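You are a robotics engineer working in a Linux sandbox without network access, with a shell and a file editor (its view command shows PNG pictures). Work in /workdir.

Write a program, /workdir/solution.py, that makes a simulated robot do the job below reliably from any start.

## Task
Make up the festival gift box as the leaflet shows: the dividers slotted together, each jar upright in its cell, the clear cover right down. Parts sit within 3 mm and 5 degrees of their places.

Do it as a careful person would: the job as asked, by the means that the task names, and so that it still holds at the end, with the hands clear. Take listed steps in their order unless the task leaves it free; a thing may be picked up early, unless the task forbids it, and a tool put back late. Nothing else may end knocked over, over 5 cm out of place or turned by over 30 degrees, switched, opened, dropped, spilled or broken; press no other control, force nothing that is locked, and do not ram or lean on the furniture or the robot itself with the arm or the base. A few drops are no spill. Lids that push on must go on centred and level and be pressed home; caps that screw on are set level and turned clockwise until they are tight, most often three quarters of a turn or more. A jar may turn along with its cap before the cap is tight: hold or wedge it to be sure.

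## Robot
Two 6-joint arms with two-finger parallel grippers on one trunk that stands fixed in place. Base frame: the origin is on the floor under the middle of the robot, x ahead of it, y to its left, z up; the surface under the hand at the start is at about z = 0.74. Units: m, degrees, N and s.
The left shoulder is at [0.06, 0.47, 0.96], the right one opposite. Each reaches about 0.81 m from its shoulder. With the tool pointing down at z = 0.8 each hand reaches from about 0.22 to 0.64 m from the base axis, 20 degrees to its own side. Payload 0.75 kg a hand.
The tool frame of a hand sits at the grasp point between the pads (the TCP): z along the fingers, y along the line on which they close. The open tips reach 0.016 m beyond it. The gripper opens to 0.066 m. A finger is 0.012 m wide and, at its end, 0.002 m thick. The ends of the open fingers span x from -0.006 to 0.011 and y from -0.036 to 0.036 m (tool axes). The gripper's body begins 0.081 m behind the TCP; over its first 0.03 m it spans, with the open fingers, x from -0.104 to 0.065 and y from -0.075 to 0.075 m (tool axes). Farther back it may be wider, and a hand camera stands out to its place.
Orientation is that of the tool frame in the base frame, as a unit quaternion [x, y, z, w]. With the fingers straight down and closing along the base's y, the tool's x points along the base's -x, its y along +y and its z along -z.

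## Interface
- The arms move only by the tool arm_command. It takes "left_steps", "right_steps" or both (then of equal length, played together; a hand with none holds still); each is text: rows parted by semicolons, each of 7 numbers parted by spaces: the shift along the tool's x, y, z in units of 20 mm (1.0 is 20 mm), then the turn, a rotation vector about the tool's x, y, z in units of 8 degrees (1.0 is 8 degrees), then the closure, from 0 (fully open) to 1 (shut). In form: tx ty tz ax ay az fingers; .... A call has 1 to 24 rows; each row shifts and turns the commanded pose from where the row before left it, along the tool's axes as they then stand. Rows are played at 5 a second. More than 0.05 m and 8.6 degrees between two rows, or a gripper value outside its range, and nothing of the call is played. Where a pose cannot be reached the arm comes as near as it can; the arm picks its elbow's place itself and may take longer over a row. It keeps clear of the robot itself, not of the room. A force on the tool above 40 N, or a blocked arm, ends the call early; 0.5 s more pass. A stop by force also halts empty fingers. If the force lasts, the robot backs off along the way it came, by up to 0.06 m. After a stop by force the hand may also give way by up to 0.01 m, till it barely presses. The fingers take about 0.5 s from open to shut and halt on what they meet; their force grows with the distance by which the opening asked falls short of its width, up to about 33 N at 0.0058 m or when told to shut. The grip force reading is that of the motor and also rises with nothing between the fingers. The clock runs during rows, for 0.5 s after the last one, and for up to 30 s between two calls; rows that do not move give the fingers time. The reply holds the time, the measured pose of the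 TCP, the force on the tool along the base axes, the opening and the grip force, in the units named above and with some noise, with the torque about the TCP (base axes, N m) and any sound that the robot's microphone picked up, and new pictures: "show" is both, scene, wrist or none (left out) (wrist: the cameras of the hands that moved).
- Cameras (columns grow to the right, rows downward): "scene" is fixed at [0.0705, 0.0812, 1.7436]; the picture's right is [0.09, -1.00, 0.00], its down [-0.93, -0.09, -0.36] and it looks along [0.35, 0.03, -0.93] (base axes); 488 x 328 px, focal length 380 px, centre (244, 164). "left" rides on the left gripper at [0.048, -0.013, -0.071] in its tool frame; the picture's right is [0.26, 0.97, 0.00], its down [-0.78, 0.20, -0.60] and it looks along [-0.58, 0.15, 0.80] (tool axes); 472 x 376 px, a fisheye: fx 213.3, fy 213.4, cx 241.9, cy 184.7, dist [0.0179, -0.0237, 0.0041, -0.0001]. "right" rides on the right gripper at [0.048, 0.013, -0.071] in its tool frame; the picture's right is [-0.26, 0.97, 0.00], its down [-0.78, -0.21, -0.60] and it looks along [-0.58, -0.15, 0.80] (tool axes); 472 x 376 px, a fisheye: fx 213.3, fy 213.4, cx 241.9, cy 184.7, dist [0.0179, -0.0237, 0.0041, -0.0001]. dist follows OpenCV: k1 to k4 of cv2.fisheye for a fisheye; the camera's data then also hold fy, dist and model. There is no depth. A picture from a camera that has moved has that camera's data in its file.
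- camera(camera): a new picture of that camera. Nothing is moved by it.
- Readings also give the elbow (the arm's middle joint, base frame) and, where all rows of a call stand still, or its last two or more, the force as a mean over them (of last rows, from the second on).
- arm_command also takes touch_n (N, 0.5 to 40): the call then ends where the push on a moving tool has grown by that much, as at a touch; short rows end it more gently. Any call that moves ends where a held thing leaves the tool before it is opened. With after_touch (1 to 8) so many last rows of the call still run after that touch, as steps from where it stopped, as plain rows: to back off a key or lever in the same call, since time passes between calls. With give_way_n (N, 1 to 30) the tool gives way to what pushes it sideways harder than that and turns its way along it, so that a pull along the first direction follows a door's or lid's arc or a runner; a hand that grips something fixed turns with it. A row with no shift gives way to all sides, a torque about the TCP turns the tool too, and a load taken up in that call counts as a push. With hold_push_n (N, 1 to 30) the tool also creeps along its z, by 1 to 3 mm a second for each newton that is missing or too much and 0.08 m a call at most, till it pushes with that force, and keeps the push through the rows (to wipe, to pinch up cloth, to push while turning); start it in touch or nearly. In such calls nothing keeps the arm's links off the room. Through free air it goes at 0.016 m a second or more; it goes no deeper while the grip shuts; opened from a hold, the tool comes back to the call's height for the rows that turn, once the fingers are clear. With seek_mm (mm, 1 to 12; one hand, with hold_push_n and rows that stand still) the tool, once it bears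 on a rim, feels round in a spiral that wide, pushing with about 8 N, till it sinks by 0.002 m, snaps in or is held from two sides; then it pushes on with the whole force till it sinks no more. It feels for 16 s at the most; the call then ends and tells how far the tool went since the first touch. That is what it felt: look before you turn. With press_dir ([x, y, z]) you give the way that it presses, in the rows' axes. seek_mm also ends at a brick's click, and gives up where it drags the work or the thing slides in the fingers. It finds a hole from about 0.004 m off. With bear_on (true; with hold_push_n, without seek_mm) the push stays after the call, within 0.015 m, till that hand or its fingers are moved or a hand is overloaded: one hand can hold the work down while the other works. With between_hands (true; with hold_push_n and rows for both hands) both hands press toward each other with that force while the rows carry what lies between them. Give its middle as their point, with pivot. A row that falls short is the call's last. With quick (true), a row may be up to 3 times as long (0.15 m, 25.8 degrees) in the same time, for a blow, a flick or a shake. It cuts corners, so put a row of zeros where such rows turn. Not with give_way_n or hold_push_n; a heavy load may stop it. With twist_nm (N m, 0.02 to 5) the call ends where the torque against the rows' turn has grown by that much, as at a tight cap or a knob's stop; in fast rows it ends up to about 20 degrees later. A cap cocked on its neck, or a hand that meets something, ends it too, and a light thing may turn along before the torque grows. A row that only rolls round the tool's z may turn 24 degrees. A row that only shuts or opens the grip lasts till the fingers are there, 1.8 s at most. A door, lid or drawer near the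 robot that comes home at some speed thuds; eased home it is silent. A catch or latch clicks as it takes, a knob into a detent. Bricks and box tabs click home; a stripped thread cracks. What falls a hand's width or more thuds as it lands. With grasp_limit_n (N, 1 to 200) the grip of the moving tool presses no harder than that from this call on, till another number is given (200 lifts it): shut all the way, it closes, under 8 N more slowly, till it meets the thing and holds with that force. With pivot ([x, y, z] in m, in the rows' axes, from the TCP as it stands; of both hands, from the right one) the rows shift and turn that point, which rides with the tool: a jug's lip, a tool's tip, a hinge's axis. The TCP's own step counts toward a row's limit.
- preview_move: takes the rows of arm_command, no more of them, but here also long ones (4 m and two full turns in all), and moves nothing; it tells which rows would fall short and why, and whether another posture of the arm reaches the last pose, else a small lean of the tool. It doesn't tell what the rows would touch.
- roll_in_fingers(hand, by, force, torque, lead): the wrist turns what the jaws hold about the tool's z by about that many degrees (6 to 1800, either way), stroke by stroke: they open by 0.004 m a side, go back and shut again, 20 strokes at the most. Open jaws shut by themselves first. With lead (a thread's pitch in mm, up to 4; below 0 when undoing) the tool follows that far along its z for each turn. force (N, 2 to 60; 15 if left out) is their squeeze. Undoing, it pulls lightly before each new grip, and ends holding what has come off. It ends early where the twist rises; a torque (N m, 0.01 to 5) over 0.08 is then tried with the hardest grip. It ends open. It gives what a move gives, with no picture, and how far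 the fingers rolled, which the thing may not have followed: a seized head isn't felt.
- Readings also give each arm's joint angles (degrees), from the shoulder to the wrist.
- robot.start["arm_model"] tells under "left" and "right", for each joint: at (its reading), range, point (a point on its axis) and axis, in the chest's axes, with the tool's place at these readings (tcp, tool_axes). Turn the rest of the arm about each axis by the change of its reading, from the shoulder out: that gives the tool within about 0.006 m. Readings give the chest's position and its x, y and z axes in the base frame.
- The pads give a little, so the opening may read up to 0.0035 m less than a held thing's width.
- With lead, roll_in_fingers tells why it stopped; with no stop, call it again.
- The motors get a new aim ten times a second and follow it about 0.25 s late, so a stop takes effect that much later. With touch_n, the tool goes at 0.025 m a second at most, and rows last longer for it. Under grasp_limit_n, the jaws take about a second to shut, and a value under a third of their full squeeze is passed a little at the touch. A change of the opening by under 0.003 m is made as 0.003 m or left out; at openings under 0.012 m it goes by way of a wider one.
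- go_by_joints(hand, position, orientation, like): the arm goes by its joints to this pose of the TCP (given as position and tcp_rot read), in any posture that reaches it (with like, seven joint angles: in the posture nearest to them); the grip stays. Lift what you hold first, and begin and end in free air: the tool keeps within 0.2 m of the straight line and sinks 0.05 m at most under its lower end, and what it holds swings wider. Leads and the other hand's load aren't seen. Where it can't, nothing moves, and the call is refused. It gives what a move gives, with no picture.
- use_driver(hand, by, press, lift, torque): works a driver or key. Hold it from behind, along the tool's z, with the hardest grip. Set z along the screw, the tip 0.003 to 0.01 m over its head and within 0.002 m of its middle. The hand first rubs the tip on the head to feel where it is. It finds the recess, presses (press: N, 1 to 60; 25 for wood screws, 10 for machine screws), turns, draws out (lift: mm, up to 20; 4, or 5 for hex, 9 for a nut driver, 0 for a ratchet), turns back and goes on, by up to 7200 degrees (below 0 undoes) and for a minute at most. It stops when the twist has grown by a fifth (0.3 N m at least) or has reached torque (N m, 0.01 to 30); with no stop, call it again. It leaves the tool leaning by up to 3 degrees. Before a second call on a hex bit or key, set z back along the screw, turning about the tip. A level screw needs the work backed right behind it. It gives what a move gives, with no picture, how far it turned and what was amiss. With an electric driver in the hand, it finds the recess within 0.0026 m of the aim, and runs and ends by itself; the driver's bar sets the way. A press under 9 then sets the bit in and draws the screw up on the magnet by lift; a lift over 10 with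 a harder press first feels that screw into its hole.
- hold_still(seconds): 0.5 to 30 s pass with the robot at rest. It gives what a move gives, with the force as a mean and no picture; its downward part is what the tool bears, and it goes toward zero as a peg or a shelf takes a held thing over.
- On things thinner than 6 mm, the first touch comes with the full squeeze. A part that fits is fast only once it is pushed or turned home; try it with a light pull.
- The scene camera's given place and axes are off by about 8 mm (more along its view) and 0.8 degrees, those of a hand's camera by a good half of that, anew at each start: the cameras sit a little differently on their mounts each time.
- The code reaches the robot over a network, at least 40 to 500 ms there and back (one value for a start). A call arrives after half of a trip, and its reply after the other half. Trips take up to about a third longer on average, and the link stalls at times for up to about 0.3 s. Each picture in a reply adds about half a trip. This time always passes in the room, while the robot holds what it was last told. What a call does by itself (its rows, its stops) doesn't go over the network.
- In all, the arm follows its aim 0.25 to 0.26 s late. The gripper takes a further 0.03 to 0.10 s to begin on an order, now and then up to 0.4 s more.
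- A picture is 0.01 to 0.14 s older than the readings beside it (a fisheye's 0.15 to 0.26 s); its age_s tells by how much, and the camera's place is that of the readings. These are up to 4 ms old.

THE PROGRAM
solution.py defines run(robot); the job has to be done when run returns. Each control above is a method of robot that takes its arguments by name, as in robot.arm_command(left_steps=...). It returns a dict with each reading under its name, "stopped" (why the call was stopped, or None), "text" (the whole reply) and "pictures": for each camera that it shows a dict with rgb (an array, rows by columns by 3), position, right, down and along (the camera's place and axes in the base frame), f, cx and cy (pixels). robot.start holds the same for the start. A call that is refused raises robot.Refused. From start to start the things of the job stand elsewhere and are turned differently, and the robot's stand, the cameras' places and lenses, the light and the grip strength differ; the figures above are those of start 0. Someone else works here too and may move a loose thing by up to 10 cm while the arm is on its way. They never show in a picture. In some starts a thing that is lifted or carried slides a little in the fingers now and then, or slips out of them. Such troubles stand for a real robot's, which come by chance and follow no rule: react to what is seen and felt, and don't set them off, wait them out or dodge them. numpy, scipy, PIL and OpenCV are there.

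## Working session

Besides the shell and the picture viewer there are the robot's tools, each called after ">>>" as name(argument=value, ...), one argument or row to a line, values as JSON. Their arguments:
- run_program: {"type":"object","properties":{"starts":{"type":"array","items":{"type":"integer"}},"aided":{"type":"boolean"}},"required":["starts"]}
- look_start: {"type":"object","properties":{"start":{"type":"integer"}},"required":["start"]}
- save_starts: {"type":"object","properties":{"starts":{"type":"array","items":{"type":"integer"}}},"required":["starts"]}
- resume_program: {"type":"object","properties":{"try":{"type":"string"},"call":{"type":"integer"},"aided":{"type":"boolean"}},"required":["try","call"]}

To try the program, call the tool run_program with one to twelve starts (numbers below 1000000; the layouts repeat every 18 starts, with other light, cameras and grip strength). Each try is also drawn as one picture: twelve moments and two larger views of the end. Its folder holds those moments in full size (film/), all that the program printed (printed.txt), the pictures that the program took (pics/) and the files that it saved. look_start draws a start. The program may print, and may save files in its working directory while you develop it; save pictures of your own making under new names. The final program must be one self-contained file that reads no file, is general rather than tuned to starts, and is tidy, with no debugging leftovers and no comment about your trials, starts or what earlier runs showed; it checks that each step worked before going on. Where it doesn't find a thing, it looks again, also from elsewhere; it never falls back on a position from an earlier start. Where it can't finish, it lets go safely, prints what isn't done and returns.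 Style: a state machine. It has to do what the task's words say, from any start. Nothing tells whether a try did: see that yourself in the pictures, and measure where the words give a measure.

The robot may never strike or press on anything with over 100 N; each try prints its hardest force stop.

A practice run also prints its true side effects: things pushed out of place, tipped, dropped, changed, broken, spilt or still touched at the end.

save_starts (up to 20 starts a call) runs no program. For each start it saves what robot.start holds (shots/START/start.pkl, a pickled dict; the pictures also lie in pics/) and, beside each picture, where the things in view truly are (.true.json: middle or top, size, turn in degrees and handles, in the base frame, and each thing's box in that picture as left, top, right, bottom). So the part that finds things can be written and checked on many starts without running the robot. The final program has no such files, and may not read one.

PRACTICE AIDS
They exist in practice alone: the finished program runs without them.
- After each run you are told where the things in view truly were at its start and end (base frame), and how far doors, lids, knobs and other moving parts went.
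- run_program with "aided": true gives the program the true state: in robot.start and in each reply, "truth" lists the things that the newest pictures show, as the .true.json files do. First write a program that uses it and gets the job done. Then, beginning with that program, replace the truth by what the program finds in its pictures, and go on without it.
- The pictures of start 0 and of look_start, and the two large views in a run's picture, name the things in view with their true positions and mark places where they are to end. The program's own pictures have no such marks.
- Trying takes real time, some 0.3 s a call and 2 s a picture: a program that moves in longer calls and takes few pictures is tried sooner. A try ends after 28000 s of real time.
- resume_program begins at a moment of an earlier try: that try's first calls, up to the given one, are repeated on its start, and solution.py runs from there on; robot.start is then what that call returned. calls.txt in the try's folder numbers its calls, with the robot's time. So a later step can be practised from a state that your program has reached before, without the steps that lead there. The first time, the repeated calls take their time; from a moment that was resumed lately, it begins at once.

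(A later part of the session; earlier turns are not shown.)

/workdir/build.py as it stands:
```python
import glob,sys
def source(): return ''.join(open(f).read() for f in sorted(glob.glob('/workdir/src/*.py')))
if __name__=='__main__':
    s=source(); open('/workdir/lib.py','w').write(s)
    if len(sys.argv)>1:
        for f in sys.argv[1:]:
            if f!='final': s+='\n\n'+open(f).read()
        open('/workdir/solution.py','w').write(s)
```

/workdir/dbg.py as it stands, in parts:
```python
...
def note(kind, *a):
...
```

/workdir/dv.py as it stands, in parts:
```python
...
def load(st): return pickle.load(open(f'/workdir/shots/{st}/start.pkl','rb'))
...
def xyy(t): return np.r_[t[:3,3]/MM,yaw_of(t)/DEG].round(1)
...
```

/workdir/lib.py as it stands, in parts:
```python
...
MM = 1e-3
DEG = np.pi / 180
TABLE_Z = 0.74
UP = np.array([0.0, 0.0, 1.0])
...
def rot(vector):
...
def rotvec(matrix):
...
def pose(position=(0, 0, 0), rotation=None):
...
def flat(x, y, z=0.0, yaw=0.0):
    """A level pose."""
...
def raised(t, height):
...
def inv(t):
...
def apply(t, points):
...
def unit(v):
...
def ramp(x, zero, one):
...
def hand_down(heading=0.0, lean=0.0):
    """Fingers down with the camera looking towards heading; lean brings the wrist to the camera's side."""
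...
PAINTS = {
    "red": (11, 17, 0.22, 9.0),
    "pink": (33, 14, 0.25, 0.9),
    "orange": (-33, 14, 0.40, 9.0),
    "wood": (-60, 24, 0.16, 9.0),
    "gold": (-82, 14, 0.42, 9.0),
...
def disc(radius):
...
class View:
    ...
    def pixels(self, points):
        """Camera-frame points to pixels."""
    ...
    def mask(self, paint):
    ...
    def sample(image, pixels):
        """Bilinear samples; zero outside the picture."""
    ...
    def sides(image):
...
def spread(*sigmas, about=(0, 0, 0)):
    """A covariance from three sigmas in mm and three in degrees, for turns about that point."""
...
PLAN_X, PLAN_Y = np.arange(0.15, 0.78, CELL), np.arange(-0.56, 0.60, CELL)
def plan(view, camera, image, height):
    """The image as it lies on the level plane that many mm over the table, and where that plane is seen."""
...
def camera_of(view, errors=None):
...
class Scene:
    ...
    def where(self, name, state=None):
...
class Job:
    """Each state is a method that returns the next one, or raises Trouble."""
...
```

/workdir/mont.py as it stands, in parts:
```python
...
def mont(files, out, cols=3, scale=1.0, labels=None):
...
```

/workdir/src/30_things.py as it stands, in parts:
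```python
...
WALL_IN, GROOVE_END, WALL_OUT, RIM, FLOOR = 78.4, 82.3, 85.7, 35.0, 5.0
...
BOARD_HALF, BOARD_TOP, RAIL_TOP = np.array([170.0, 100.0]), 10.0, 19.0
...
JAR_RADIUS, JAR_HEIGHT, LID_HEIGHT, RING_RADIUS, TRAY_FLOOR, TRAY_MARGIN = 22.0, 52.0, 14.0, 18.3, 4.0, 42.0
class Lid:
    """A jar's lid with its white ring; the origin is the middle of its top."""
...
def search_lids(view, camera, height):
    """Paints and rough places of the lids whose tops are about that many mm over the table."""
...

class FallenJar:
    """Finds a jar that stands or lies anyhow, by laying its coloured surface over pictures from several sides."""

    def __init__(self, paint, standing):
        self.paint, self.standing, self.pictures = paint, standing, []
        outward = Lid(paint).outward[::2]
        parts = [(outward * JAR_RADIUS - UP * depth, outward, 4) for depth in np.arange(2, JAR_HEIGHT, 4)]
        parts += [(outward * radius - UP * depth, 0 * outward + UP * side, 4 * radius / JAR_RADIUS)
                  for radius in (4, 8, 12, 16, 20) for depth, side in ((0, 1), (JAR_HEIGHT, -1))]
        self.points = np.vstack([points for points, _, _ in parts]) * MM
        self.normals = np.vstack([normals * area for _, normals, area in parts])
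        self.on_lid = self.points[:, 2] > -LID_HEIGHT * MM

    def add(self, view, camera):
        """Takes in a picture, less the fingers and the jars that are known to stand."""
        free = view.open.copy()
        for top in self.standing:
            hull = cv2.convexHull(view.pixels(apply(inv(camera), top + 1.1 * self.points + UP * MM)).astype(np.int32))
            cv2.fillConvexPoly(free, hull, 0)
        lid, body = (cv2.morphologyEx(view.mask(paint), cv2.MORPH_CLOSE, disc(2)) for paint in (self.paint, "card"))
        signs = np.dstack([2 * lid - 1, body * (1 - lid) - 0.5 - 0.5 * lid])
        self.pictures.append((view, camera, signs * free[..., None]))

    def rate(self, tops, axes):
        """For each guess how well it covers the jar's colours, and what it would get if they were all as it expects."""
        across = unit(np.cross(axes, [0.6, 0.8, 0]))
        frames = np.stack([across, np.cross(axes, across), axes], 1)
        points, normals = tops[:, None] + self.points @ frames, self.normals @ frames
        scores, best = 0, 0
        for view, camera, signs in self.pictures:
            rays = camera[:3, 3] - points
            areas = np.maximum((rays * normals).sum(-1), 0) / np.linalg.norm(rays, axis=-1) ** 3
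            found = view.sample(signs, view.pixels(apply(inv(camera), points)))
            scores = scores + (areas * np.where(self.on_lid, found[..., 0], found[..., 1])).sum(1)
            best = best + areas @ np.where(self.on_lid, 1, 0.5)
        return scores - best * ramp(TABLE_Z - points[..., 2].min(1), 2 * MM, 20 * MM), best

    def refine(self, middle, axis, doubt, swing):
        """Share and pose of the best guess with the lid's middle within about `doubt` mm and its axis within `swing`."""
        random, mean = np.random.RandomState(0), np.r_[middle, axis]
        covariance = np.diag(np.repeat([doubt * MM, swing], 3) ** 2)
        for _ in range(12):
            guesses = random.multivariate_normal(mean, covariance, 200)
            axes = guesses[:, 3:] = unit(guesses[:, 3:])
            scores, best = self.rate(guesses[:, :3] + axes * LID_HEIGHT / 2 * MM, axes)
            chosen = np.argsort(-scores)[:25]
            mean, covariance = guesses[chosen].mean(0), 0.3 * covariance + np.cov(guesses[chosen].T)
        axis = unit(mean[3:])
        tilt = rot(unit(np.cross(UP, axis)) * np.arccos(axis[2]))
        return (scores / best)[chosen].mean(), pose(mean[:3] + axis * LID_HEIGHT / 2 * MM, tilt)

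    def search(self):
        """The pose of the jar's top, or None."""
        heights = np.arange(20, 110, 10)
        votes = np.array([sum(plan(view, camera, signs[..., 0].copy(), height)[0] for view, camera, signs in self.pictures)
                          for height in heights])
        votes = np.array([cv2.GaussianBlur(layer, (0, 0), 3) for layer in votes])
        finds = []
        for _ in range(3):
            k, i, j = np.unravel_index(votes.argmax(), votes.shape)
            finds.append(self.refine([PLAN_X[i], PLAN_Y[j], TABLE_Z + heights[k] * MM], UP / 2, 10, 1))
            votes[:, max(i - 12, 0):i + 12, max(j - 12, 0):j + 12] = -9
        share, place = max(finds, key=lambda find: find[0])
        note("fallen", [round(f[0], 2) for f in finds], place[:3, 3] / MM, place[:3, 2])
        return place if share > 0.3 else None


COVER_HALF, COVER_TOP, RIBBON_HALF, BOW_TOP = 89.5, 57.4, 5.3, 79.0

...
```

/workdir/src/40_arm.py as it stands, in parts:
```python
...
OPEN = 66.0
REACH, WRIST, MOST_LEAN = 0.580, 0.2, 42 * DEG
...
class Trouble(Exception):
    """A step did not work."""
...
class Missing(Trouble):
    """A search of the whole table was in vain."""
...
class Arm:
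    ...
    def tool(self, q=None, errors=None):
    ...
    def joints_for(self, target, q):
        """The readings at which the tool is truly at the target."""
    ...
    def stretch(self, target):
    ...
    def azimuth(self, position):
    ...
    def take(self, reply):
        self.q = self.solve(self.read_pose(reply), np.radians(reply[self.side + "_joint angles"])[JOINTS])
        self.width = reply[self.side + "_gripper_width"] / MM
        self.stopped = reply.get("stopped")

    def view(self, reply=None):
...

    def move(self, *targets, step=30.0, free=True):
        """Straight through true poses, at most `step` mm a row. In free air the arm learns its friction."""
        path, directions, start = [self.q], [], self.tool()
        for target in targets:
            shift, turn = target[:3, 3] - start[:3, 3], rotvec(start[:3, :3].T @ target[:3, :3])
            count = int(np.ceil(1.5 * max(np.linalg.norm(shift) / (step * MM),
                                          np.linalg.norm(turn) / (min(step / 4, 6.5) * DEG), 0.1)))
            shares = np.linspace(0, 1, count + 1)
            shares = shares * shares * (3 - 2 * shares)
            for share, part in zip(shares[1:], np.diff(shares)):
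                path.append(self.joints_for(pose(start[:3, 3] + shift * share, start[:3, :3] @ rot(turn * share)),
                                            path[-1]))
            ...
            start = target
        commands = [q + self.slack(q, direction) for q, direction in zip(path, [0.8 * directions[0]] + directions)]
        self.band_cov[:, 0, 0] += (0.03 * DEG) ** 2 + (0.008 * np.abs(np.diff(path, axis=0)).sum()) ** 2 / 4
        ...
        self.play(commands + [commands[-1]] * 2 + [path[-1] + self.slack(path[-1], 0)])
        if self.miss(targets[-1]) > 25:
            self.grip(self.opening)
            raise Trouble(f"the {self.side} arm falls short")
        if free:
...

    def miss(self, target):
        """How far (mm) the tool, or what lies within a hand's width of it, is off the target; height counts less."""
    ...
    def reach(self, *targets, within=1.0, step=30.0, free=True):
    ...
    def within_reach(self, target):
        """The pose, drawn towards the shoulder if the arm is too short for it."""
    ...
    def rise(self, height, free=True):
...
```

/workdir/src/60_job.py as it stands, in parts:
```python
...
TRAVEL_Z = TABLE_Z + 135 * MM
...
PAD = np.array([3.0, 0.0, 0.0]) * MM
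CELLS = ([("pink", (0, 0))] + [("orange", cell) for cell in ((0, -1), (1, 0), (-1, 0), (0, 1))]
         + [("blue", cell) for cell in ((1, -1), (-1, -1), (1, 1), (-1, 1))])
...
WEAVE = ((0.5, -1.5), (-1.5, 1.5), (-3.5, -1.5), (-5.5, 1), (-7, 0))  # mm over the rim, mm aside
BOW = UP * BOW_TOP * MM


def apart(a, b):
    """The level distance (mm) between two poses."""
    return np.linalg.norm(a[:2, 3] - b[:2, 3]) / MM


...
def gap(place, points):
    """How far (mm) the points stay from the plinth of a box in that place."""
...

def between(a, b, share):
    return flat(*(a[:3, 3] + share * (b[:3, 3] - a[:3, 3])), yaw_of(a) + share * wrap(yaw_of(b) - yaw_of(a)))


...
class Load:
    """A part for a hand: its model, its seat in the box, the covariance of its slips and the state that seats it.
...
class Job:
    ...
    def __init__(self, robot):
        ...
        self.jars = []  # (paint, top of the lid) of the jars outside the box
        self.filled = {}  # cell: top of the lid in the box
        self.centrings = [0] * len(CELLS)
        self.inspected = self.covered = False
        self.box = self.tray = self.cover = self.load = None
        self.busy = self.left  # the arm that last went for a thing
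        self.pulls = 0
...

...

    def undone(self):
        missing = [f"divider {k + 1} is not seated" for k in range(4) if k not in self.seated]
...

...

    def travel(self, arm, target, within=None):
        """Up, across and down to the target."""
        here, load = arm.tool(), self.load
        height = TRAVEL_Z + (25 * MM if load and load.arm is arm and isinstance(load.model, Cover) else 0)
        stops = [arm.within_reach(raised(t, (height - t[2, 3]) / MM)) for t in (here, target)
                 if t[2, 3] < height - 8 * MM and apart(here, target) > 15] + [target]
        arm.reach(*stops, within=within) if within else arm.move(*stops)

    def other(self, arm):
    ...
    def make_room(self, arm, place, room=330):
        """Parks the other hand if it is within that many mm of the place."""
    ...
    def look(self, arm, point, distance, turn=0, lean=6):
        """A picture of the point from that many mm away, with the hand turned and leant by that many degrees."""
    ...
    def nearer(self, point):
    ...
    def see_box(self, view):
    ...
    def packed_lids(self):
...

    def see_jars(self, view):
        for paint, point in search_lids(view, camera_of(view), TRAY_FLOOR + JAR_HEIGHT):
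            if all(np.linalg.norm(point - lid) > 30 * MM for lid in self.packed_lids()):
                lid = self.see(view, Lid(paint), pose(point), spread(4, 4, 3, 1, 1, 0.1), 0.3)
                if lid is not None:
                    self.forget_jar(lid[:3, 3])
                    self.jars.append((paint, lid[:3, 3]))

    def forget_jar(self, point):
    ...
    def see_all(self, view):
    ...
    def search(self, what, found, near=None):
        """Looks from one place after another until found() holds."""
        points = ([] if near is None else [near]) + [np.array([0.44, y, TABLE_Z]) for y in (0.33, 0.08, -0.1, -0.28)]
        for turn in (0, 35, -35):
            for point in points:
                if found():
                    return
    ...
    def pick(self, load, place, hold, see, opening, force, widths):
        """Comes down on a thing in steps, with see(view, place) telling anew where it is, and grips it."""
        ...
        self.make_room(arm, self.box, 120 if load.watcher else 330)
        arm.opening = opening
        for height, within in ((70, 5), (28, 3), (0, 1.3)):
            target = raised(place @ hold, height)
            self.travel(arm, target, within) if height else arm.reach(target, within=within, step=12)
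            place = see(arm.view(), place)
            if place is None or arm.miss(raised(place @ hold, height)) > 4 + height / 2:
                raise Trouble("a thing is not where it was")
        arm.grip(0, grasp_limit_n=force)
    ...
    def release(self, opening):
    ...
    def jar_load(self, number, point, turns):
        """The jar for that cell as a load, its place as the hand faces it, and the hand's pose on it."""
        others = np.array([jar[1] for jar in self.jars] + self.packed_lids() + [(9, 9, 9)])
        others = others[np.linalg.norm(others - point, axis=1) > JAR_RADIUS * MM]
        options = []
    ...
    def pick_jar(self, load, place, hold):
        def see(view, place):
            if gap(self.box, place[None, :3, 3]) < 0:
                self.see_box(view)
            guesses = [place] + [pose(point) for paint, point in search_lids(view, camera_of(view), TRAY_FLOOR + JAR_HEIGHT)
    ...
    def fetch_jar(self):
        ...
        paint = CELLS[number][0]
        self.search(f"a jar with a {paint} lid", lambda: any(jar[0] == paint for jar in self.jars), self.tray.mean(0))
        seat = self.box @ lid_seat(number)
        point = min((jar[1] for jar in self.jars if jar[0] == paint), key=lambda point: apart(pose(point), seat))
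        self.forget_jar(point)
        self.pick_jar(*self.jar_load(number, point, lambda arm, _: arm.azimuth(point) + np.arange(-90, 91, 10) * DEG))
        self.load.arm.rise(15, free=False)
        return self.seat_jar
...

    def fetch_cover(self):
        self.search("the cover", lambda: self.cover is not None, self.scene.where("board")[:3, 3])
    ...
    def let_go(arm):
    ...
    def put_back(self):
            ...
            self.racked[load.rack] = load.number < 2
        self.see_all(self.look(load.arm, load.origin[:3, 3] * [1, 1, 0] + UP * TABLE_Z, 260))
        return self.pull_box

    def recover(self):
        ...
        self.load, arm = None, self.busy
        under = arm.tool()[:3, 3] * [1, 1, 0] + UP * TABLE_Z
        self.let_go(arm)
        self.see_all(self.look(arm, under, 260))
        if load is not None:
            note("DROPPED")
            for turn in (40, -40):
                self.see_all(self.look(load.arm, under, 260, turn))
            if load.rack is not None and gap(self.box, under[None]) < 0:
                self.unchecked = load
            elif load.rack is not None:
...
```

```bash
cd /workdir && python3 -c "
from dv import *
for st in (0,5):
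    T={}
    for c in ['scene','left','right']:
        for t in json.load(open(f'shots/{st}/pics/000_{c}.true.json'))['things']: T[(t['name'],tuple(t.get('centre',t.get('top',[]))))]=t
    for k,t in T.items():
        if 'jar ' not in t['name'] or st==0: print(st,t['name'][:50],t.get('centre'),t.get('size'),t.get('yaw'))
ims=[np.array(Image.open(f'shots/{s}/pics/000_scene.png').convert('RGB')) for s in (0,5,9,14)]
mont(ims,'v/a.png',2,1.3)
"; sed -n 295,300p /dev/null; sed -n 445,462p src/60_job.py
```

```text
0 gift box [0.461, 0.048, 0.757] [0.188, 0.188, 0.035] -90.0
0 card divider [0.281, -0.218, 0.764] [0.163, 0.003, 0.028] -90.0
0 card divider [0.316, -0.218, 0.764] [0.163, 0.003, 0.028] -90.0
0 card divider [0.351, -0.218, 0.764] [0.163, 0.003, 0.028] -90.0
0 card divider [0.386, -0.218, 0.764] [0.163, 0.003, 0.028] -90.0
0 aloo sev jar [0.392, 0.283, 0.77] [0.045, 0.045, 0.052] -109.0
0 ratlami sev jar [0.453, 0.357, 0.77] [0.045, 0.045, 0.052] -72.0
0 aloo sev jar [0.317, 0.344, 0.77] [0.045, 0.045, 0.052] -85.0
0 ratlami sev jar [0.331, 0.209, 0.77] [0.045, 0.045, 0.052] -98.0
0 gathiya jar [0.466, 0.222, 0.77] [0.045, 0.045, 0.052] -61.0
0 ratlami sev jar [0.459, 0.29, 0.77] [0.045, 0.045, 0.052] -74.0
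0 aloo sev jar [0.324, 0.277, 0.77] [0.045, 0.045, 0.052] -87.0
0 ratlami sev jar [0.398, 0.215, 0.77] [0.045, 0.045, 0.052] -100.0
0 aloo sev jar [0.385, 0.351, 0.77] [0.045, 0.045, 0.052] -63.0
0 clear cover [0.514, -0.223, 0.789] [0.18, 0.18, 0.079] -173.0
0 divider board [0.431, -0.218, 0.749] [0.2, 0.34, 0.019] -90.0
5 gift box [0.544, 0.041, 0.757] [0.188, 0.188, 0.035] -20.0
5 card divider [0.33, -0.202, 0.764] [0.163, 0.003, 0.028] -90.0
5 card divider [0.365, -0.202, 0.764] [0.163, 0.003, 0.028] -90.0
5 card divider [0.4, -0.202, 0.764] [0.163, 0.003, 0.028] -90.0
5 card divider [0.435, -0.203, 0.764] [0.163, 0.003, 0.028] -90.0
5 aloo sev jar [0.452, 0.296, 0.77] [0.045, 0.045, 0.052] -118.0
5 ratlami sev jar [0.524, 0.36, 0.77] [0.045, 0.045, 0.052] -81.0
5 aloo sev jar [0.388, 0.368, 0.77] [0.045, 0.045, 0.052] -94.0
5 ratlami sev jar [0.366, 0.241, 0.77] [0.045, 0.045, 0.052] -7.0
5 gathiya jar [0.516, 0.224, 0.77] [0.045, 0.045, 0.052] -70.0
5 ratlami sev jar [0.52, 0.292, 0.77] [0.045, 0.045, 0.052] -83.0
5 aloo sev jar [0.384, 0.3, 0.77] [0.045, 0.045, 0.052] -96.0
5 ratlami sev jar [0.448, 0.228, 0.77] [0.045, 0.045, 0.052] -109.0
5 aloo sev jar [0.456, 0.364, 0.77] [0.045, 0.045, 0.052] -72.0
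5 clear cover [0.571, -0.201, 0.789] [0.18, 0.18, 0.079] -176.0
        if len(self.filled) < len(CELLS):
            return self.fetch_jar
        return self.fetch_cover if self.inspected else self.inspect

    def divider_load(self, source):
        """The next divider as a load, its place as the hand faces it, and the hand's pose on it."""
        number = len(self.seated)
        lean, arm, (place, seat) = self.divider_hand(source, self.box @ divider_seat(number))
        note("divider", arm.side, lean / DEG)
        load = Load(arm, self.model(divider_blocks(number < 2)), inv(self.box) @ seat,
                    spread(1.5, 0.3, 2, 0.5, 1.5, 0.3, about=DIVIDER_GRIP), self.seat_divider, number, self.other(arm))
        return load, place, grasp(DIVIDER_GRIP, 0, lean + 5 * DEG, 13)

    def fetch_divider(self):
        slots_up = len(self.seated) < 2
        rack = next((k for k, kind in self.racked.items() if kind in (None, slots_up)), None)
        if rack is None:
            self.racked = dict.fromkeys(range(4))
```

View /workdir/v/a.png

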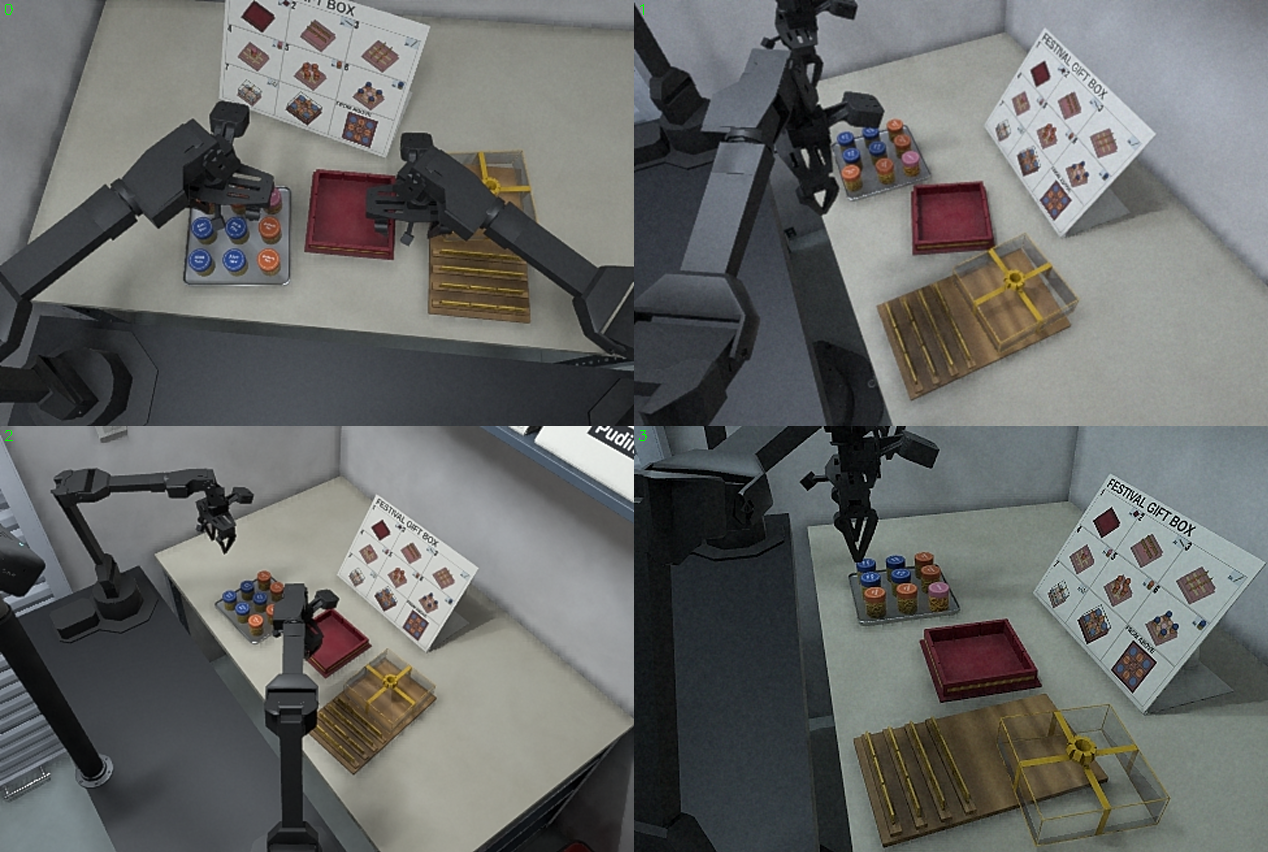

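```bash
cd /workdir && cp -r src src_before_fallen && python3 - <<'EOF'
import re
p='src/30_things.py'; s=open(p).read()
a=s.index('class FallenJar:'); b=s.index('COVER_HALF, COVER_TOP')
s=s[:a]+'''class FallenJar:
    """Finds a jar that stands or lies anyhow, by laying its coloured surface over pictures from several sides."""

    def __init__(self, paint, standing):
        self.paint, self.standing, self.pictures = paint, standing, []
        outward = Lid(paint).outward[::2]
        parts = [(outward * JAR_RADIUS - UP * depth, outward, 4) for depth in np.arange(2, JAR_HEIGHT, 4)]
        parts += [(outward * radius - UP * depth, 0 * outward + UP * side, 4 * radius / JAR_RADIUS)
                  for radius in (4, 8, 12, 16, 20) for depth, side in ((0, 1), (JAR_HEIGHT, -1))]
        self.points = np.vstack([points for points, _, _ in parts]) * MM
        self.normals = np.vstack([normals * area for _, normals, area in parts])
        self.on_lid = self.points[:, 2] > -LID_HEIGHT * MM

    def add(self, view, camera):
        """Takes in a picture, less the fingers and the jars that are known to stand."""
        free = view.open.copy()
        for top in self.standing:
            outline = view.pixels(apply(inv(camera), top + 1.1 * self.points + UP * MM))
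            cv2.fillConvexPoly(free, cv2.convexHull(outline.astype(np.int32)), 0)
        lid, body = (cv2.morphologyEx(view.mask(paint), cv2.MORPH_CLOSE, disc(2)) for paint in (self.paint, "card"))
        signs = np.dstack([2 * lid - 1, body * (1 - lid) - 0.5 - 0.5 * lid])
        self.pictures.append((view, camera, signs * free[..., None]))

    def rate(self, tops, axes):
        """For each guess: how well it covers the jar's colours, and how well the lid alone does (1 at best)."""
        across = unit(np.cross(axes, [0.6, 0.8, 0]))
        frames = np.stack([across, np.cross(axes, across), axes], 1)
        points, normals = tops[:, None] + self.points @ frames, self.normals @ frames
        scores, sizes = 0, 1e-6
        for view, camera, signs in self.pictures:
            rays = camera[:3, 3] - points
            areas = np.maximum((rays * normals).sum(-1), 0) / np.linalg.norm(rays, axis=-1) ** 3
            found = view.sample(signs, view.pixels(apply(inv(camera), points)))
            scores, sizes = scores + areas * np.where(self.on_lid, found[..., 0], found[..., 1]), sizes + areas
        sunk = ramp(TABLE_Z - points[..., 2].min(1), 2 * MM, 30 * MM)
        return scores.sum(1) - sunk * sizes.sum(1), (scores @ self.on_lid) / (sizes @ self.on_lid)

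    def refine(self, top, axis, doubt, swing):
        """The lid's rating and the pose of the best guess within about `doubt` mm and `swing` radians."""
        random, mean = np.random.RandomState(0), np.r_[top - axis * LID_HEIGHT / 2 * MM, axis]
        covariance = np.diag(np.repeat([doubt * MM, swing], 3) ** 2)
        for _ in range(12):
            guesses = random.multivariate_normal(mean, covariance, 200)
            axes = guesses[:, 3:] = unit(guesses[:, 3:])
            scores, ratings = self.rate(guesses[:, :3] + axes * LID_HEIGHT / 2 * MM, axes)
            chosen = np.argsort(-scores)[:25]
            mean, covariance = guesses[chosen].mean(0), 0.3 * covariance + np.cov(guesses[chosen].T)
        axis = unit(mean[3:])
        tilt = rot(unit(np.cross(UP, axis)) * np.arccos(axis[2]))
        return ratings[chosen].mean(), pose(mean[:3] + axis * LID_HEIGHT / 2 * MM, tilt)

    def search(self):
        """The pose of the jar's top, or None."""
        heights, finds = np.arange(20, 110, 10), []
        votes = [sum(plan(view, camera, signs[..., 0].copy(), height)[0] for view, camera, signs in self.pictures)
                 for height in heights]
        votes = np.array([cv2.GaussianBlur(layer, (0, 0), 3) for layer in votes])
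        for _ in range(3):
            k, i, j = np.unravel_index(votes.argmax(), votes.shape)
            finds.append(self.refine(np.array([PLAN_X[i], PLAN_Y[j], TABLE_Z + heights[k] * MM]), UP / 2, 10, 1))
            votes[:, max(i - 12, 0):i + 12, max(j - 12, 0):j + 12] = -9
        rating, place = max(finds, key=lambda find: find[0])
        note("fallen", self.paint, np.array([f[0] for f in finds]), apply(place, [0, 0, -0.026]) / MM, place[:3, 2])
        return place if rating > 0.3 else None


'''+s[b:]
open(p,'w').write(s)

p='src/40_arm.py'; s=open(p).read()
old=s[s.index('    def move(self, *targets'):s.index('        commands = [q + self.slack')]
new='''    def path(self, targets, step=30.0):
        """Joint readings on straight lines through true poses, at most `step` mm apart, and the ways they move."""
        path, directions, start = [self.q], [], self.tool()
        for target in targets:
            shift, turn = target[:3, 3] - start[:3, 3], rotvec(start[:3, :3].T @ target[:3, :3])
            count = int(np.ceil(1.5 * max(np.linalg.norm(shift) / (step * MM),
                                          np.linalg.norm(turn) / (min(step / 4, 6.5) * DEG), 0.1)))
            shares = np.linspace(0, 1, count + 1)
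            shares = shares * shares * (3 - 2 * shares)
            for share, part in zip(shares[1:], np.diff(shares)):
                path.append(self.joints_for(pose(start[:3, 3] + shift * share, start[:3, :3] @ rot(turn * share)),
                                            path[-1]))
                directions.append(np.clip((path[-1] - path[-2]) / part / (0.07 * DEG), -1, 1))
            start = target
        return np.array(path), directions

    def has_way(self, targets):
        """Whether the arm gets through these poses with its wrist bent all the way."""
        try:
            return np.abs(self.path(targets)[0][:, 4]).min() > 15 * DEG
        except Trouble:
            return False

    def move(self, *targets, step=30.0, free=True):
        """Straight through true poses. In free air the arm learns its friction."""
        path, directions = self.path(targets, step)
'''
s=s.replace(old,new)
s=s.replace('''        if self.miss(targets[-1]) > 25:
            self.grip(self.opening)
''','''        blocked = free and self.support > 11 and self.tool()[2, 3] > targets[-1][2, 3] + 2 * MM
        if blocked or self.miss(targets[-1]) > 25:
            self.grip(self.opening)
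''')
s=s.replace('''        self.stopped = reply.get("stopped")
''','''        self.support = reply[self.side + "_ft_force"][2]
        self.stopped = reply.get("stopped")
''')
open(p,'w').write(s)

p='src/60_job.py'; s=open(p).read()
s=s.replace('''BOW = UP * BOW_TOP * MM
''','''BOW = UP * BOW_TOP * MM
SWEEP = [np.array([0.44, y, TABLE_Z]) for y in (0.33, 0.08, -0.1, -0.28)]
# Points of the open hand in the tool's frame: the fingers' edges and the gripper's body.
HAND = np.array([(3 + x * (9 - 0.27 * z), y * side, z) for z in (16, 5, -10, -25, -45) for x in (-1, 1)
                 for y in (33, 41 - 0.4 * z) for side in (-1, 1)]
                + list(itertools.product(np.linspace(-104, 65, 7), np.linspace(-75, 75, 7), (-81, -111)))) * MM
''')
s=s.replace('''def between(a, b, share):''','''def beneath(t):
    """The point of the table under a pose."""
    return np.r_[t[:2, 3], TABLE_Z]


def between(a, b, share):''')
s=s.replace('''        self.filled = {}  # cell''','''        self.shunned = []  # where a jar did not come to hand
        self.filled = {}  # cell''')
s=s.replace('''        self.box = self.tray = self.cover = self.load = None
''','''        self.box = self.tray = self.cover = self.load = self.fallen = None
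        self.mishap = SWEEP[0]  # where the last setback was
''')
s=s.replace('''    def undone(self):''','''    def lost(self):
        """The paints of which a jar is neither in its cell nor known to stand outside the box."""
        wanted = [CELLS[k][0] for k in range(len(CELLS)) if k not in self.filled]
        return [paint for paint in PAINTS if wanted.count(paint) > [jar[0] for jar in self.jars].count(paint)]

    def undone(self):''')
s=s.replace('''    def travel(self, arm, target, within=None):
        """Up, across and down to the target."""
        here, load = arm.tool(), self.load
        height = TRAVEL_Z + (25 * MM if load and load.arm is arm and isinstance(load.model, Cover) else 0)
        stops = [arm.within_reach(raised(t, (height - t[2, 3]) / MM)) for t in (here, target)
                 if t[2, 3] < height - 8 * MM and apart(here, target) > 15] + [target]
        arm.reach(*stops, within=within) if within else arm.move(*stops)
''','''    def route(self, arm, target):
        """Up, across and down to the target."""
        here, load = arm.tool(), self.load
        height = TRAVEL_Z + (25 * MM if load and load.arm is arm and isinstance(load.model, Cover) else 0)
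        return [arm.within_reach(raised(t, (height - t[2, 3]) / MM)) for t in (here, target)
                if t[2, 3] < height - 8 * MM and apart(here, target) > 15] + [target]

    def travel(self, arm, target, within=None):
        stops = self.route(arm, target)
        arm.reach(*stops, within=within) if within else arm.move(*stops)

    def clearance(self, points):
        """How far (mm) the points stay from the table and from what is known to stand on it."""
        things = [(self.box, WALL_OUT, 0, RIM), (self.scene.where("board"), BOARD_HALF, 0, RAIL_TOP)]
        things += [(pose(top), 0, JAR_RADIUS, FLOOR + JAR_HEIGHT) for top in self.standing()]
        things += [] if self.cover is None else [(self.cover, COVER_HALF, 0, BOARD_TOP + COVER_TOP)]
        room = heights = (points[:, 2] - TABLE_Z) / MM
        for place, half, radius, top in things:
            beyond = np.abs(apply(inv(place), points)[:, :2]) / MM - half
            beside = np.linalg.norm(np.maximum(beyond, 0), axis=1) + np.minimum(beyond.max(1), 0) - radius
            room = np.minimum(room, np.maximum(beside, heights - top))
        return room.min()

    def best_way(self, options):
        """Among (cost, arm, target) the cheapest that leaves the hand room and to which the arm has a way."""
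        options = [(cost + max(0, 8 - self.clearance(apply(target, HAND))) * 4 * DEG, arm, target)
                   for cost, arm, target in options if arm.stretch(raised(target, 50)) < REACH]
        for _, arm, target in sorted(options, key=lambda option: option[0])[:60]:
            if arm.has_way(self.route(arm, target)):
                return arm, target
        raise Trouble("no hand has a way there")
''')
s=s.replace('''    def see_jars(self, view):
        for paint, point in search_lids(view, camera_of(view), TRAY_FLOOR + JAR_HEIGHT):
            if all(np.linalg.norm(point - lid) > 30 * MM for lid in self.packed_lids()):
                lid = self.see(view, Lid(paint), pose(point), spread(4, 4, 3, 1, 1, 0.1), 0.3)
                if lid is not None:
                    self.forget_jar(lid[:3, 3])
                    self.jars.append((paint, lid[:3, 3]))
''','''    def standing(self):
        return [point for _, point in self.jars] + self.packed_lids()

    def in_box(self, point):
        return self.box is not None and gap(self.box, point[None]) < 0

    def see_jars(self, view):
        for paint, point in search_lids(view, camera_of(view), TRAY_FLOOR + JAR_HEIGHT):
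            if not self.in_box(point) and all(np.linalg.norm(point - spot) > 30 * MM for spot in self.shunned):
                lid = self.see(view, Lid(paint), pose(point), spread(4, 4, 3, 1, 1, 0.1), 0.3)
                if lid is not None:
                    self.forget_jar(lid[:3, 3])
                    self.jars.append((paint, lid[:3, 3]))
''')
s=s.replace('''        points = ([] if near is None else [near]) + [np.array([0.44, y, TABLE_Z]) for y in (0.33, 0.08, -0.1, -0.28)]
        for turn in (0, 35, -35):
            for point in points:
''','''        for turn in (0, 35, -35):
            for point in ([] if near is None else [near]) + SWEEP:
''')
s=s.replace('''        arm.opening = opening
        for height, within in ((70, 5), (28, 3), (0, 1.3)):
            target = raised(place @ hold, height)
            self.travel(arm, target, within) if height else arm.reach(target, within=within, step=12)
            place = see(arm.view(), place)
            if place is None or arm.miss(raised(place @ hold, height)) > 4 + height / 2:
''','''        arm.opening, closing = opening, (place @ hold)[:3, 1]
        for height, within in ((70, 5), (28, 3), (0, 1.3)):
            above = pose(unit(UP - closing * closing[2]) * height * MM)
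            target = above @ place @ hold
            self.travel(arm, target, within) if height == 70 else arm.reach(target, within=within, step=12 + height)
            place = see(arm.view(), place)
            if place is None or arm.miss(above @ place @ hold) > 4 + height / 2:
''')
s=s.replace('''            return self.fetch_jar
        return self.fetch_cover if''','''            return self.find_jar if self.lost() else self.fetch_jar
        return self.fetch_cover if''')
s=s.replace('''        others = np.array([jar[1] for jar in self.jars] + self.packed_lids() + [(9, 9, 9)])
''','''        others = np.array(self.standing() + [(9, 9, 9)])
''')
s=s.replace("            if gap(self.box, place[None, :3, 3]) < 0:\n","            if self.in_box(place[:3, 3]):\n")
s=s.replace('''        self.search(f"a jar with a {paint} lid", lambda: any(jar[0] == paint for jar in self.jars), self.tray.mean(0))
''','')
s=s.replace('''        self.forget_jar(point)
        self.pick_jar(*self.jar_load(number, point, lambda arm, _: arm.azimuth(point) + np.arange(-90, 91, 10) * DEG))
''','''        self.shunned = [point]
        self.pick_jar(*self.jar_load(number, point, lambda arm, _: arm.azimuth(point) + np.arange(-90, 91, 10) * DEG))
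        self.shunned = []
        self.forget_jar(point)
''')
s=s.replace('''    def fetch_cover(self):''','''    def spot_jar(self, point):
        """Looks at the point from three sides; returns the finder and the pose of a jar that was lost, or None."""
        views = []
        for turn, lean in ((45, 25), (-45, 25), (0, 6)):
            views.append(self.look(self.nearer(point), point, 250, turn, lean))
            self.see_all(views[-1])
            if not self.lost():
                return None
        for paint in self.lost():
            finder = FallenJar(paint, self.standing())
            for view in views:
                finder.add(view, camera_of(view))
            place = finder.search()
            if place is not None:
                return finder, place
        return None

    def find_jar(self):
        """Searches for the jars that are lost; nothing more goes into the box until all are accounted for."""
        middle = beneath(pose(self.tray.mean(0)))
        self.see_all(self.look(self.nearer(middle), middle, 280))
        for point in [self.mishap, beneath(self.box), middle] + SWEEP:
            self.fallen = self.spot_jar(point) if self.lost() else None
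            if self.fallen and apart(self.fallen[1], pose(point)) > 90:
                self.fallen = self.spot_jar(beneath(self.fallen[1]))
            if self.fallen or not self.lost():
                return self.fetch_fallen if self.fallen else self.next_part
        raise Missing(f"cannot find a jar with a {self.lost()[0]} lid")

    def fetch_fallen(self):
        """Grips a jar that stands or lies anyhow across its lid, so that the wrist can bring it upright."""
        (finder, place), self.shunned = self.fallen, []
        top, axis = place[:3, 3], place[:3, 2]
        note("fallen at", top / MM, axis)
        if axis[2] > np.cos(12 * DEG) and top[2] < TABLE_Z + (JAR_HEIGHT + 10) * MM and not self.in_box(top):
            self.jars.append((finder.paint, top))
            return self.next_part
        grip, options = -UP * 10 * MM, []
        for arm, turn, slant in itertools.product(self.arms, np.arange(0, 360, 10) * DEG, np.arange(-10, 101, 5) * DEG):
            target = place @ pose(grip, hand_down(turn, slant)) @ pose(-PAD - UP * 5 * MM)
            lean = np.arccos(-target[2, 2])
            if lean < 36 * DEG:
                options.append((max(0, slant - 40 * DEG) + 0.4 * lean + 0.5 * abs(target[2, 1]), arm, target))
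        arm, target = self.best_way(options)

        def see(view, place):
            self.see_box(view)
            finder.add(view, camera_of(view))
            rating, found = finder.refine(place[:3, 3], place[:3, 2], 5, 0.15)
            note("refined", rating, apply(found, [0, 0, -0.026]) / MM, found[:3, 2])
            return pose(apply(found, grip) - apply(place, grip)) @ place if rating > 0.2 else None

        self.pick(Load(arm, None, None, None, self.stand_jar), place, inv(place) @ target, see, OPEN, 30, (38, 50))
        arm.rise(40, free=False)
        return self.stand_jar

    def stand_jar(self):
        """Sets the jar that had fallen on its foot in a free place, as near to the tray's middle as may be."""
        arm, held, options = self.load.arm, self.load.held, []
        slant, outward = np.arctan2(-held[0, 2], -held[2, 2]), Lid(None).outward
        foot = (outward * JAR_RADIUS - UP * JAR_HEIGHT) * MM
        for x in np.arange(self.tray[:, 0].min() + 30 * MM, self.tray[:, 0].max(), 15 * MM):
            for y in np.arange(-0.48, 0.5, 15 * MM):
                spot = flat(x, y, TABLE_Z)
                if (np.linalg.norm(self.tray[:, :2] - (x, y), axis=1).min() < 34 * MM
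                        or self.clearance(apply(spot, (outward * JAR_RADIUS + UP * 15) * MM)) < 12):
                    continue
                for turn, most in itertools.product((-70, -45, 0, 45, 70), (35, 48)):
                    target = pose(rotation=hand_down(arm.azimuth((x, y)) + turn * DEG, min(slant, most * DEG)))
                    rim = apply(target @ held, foot)
                    target[:3, 3] = spot[:3, 3] + UP * (TRAY_FLOOR + 1) * MM - np.r_[rim[:, :2].mean(0), rim[:, 2].min()]
                    options.append((max(0, slant - most * DEG) + apart(spot, pose(self.tray.mean(0))) * MM, arm, target))
        _, target = self.best_way(options)
        note("stand", xyy(target), slant / DEG, np.arccos(-target[2, 2]) / DEG)
        self.make_room(arm, target)
        self.travel(arm, raised(target, 20), 2)
        arm.reach(target, within=1.5, step=8, free=False)
        self.release(OPEN)
        self.mishap = beneath(target)
        return self.find_jar

    def fetch_cover(self):''')
s=s.replace('''        self.see_all(self.look(load.arm, load.origin[:3, 3] * [1, 1, 0] + UP * TABLE_Z, 260))
''','''        self.mishap = beneath(load.origin)
        self.see_all(self.look(load.arm, self.mishap, 260))
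''')
s=s.replace('''        under = arm.tool()[:3, 3] * [1, 1, 0] + UP * TABLE_Z
        self.let_go(arm)
        self.see_all(self.look(arm, under, 260))
        if load is not None:
            note("DROPPED")
            for turn in (40, -40):
                self.see_all(self.look(load.arm, under, 260, turn))
            if load.rack is not None and gap(self.box, under[None]) < 0:
''','''        self.mishap = beneath(arm.tool())
        if len(self.seated) == 4:
            self.jars = []  # Any of them may have been moved.
        self.let_go(arm)
        self.see_all(self.look(arm, self.mishap, 260))
        if load is not None:
            note("DROPPED")
            for turn in (40, -40):
                self.see_all(self.look(load.arm, self.mishap, 260, turn))
            if load.rack is not None and self.in_box(self.mishap):
''')
open(p,'w').write(s)
EOF
python3 build.py && python3 fj.py && python3 -c "
from dv import *
print(load(0)['arm_model']['left']['range'])"
```

```text
('fallen', 'blue', array([0.75, 0.75, 0.  ]), array([322.03, -21.13, 782.14]), array([ 0.08, -0.65,  0.75])) 1.4s
 centre [322.03 -21.13 782.14] tilt 41.13589506572434
 true [([0.319, -0.02, 0.782], 41)]
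('fallen', 'pink', array([-0.02,  0.  ,  0.  ]), array([144.04, 163.12, 797.01]), array([-0.27, -0.58, -0.77])) 1.3s
 true [([0.319, -0.02, 0.782], 41)]
('fallen', 'orange', array([ 0.25,  0.08, -0.02]), array([421.58,  40.99, 768.48]), array([ 0.82, -0.52,  0.21])) 1.3s
 true [([0.319, -0.02, 0.782], 41)]
[[-175.0, 175.0], [-104.0, 70.0], [0.0, 0.0], [2.0, 178.0], [-175.0, 175.0], [-105.0, 126.0], [-175.0, 175.0]]
```

```bash
cd /workdir && sed -i 's/return place if rating > 0.3 else None/return place if rating > 0.38 else None/' src/30_things.py && cat > test_drop.py <<'EOF'
DONE = set()
_seat = Job.seat_jar
def seat_jar(s):
    n = s.load.number
    if n in (1, 3, 5, 7) and n not in DONE:
        DONE.add(n); arm = s.load.arm
        rng = np.random.RandomState(int(abs(s.start['left_ft_force'][0] * 1000 + s.box[0, 3] * 1e5)) + n)
        kind = rng.choice(['box', 'box', 'tray', 'path'])
        here = arm.tool()[:3, 3]
        p = {'box': s.box[:3, 3] + np.r_[rng.uniform(-0.06, 0.06, 2), 0], 'tray': here + np.r_[rng.uniform(-0.04, 0.04, 2), 0],
             'path': here + rng.uniform(0.2, 0.8) * (s.box[:3, 3] - here)}[kind]
        p[2] = TRAVEL_Z
        s.travel(arm, arm.within_reach(pose(p, arm.tool()[:3, :3])))
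        if kind != 'box' or rng.rand() < 0.3:
            for k in range(20):
                ax = rng.uniform(0, 2 * np.pi); t = pose(arm.tool()[:3, 3], rot(np.array([np.cos(ax), np.sin(ax), 0]) * 38 * DEG) @ arm.tool()[:3, :3])
                if arm.stretch(t) < REACH and t[2, 2] < -0.65 and arm.has_way([t]): arm.move(t); break
        arm.grip(60); note('TESTDROP', kind, p / MM); s.arms[0].robot.hold_still(seconds=1.5); raise Trouble('test drop ' + kind)
    return _seat(s)
Job.seat_jar = seat_jar
EOF
python3 build.py dbg.py test_drop.py && python3 -m pyflakes lib.py 2>/dev/null | grep -v "note\|xyy"
```

```text
(no output)
```

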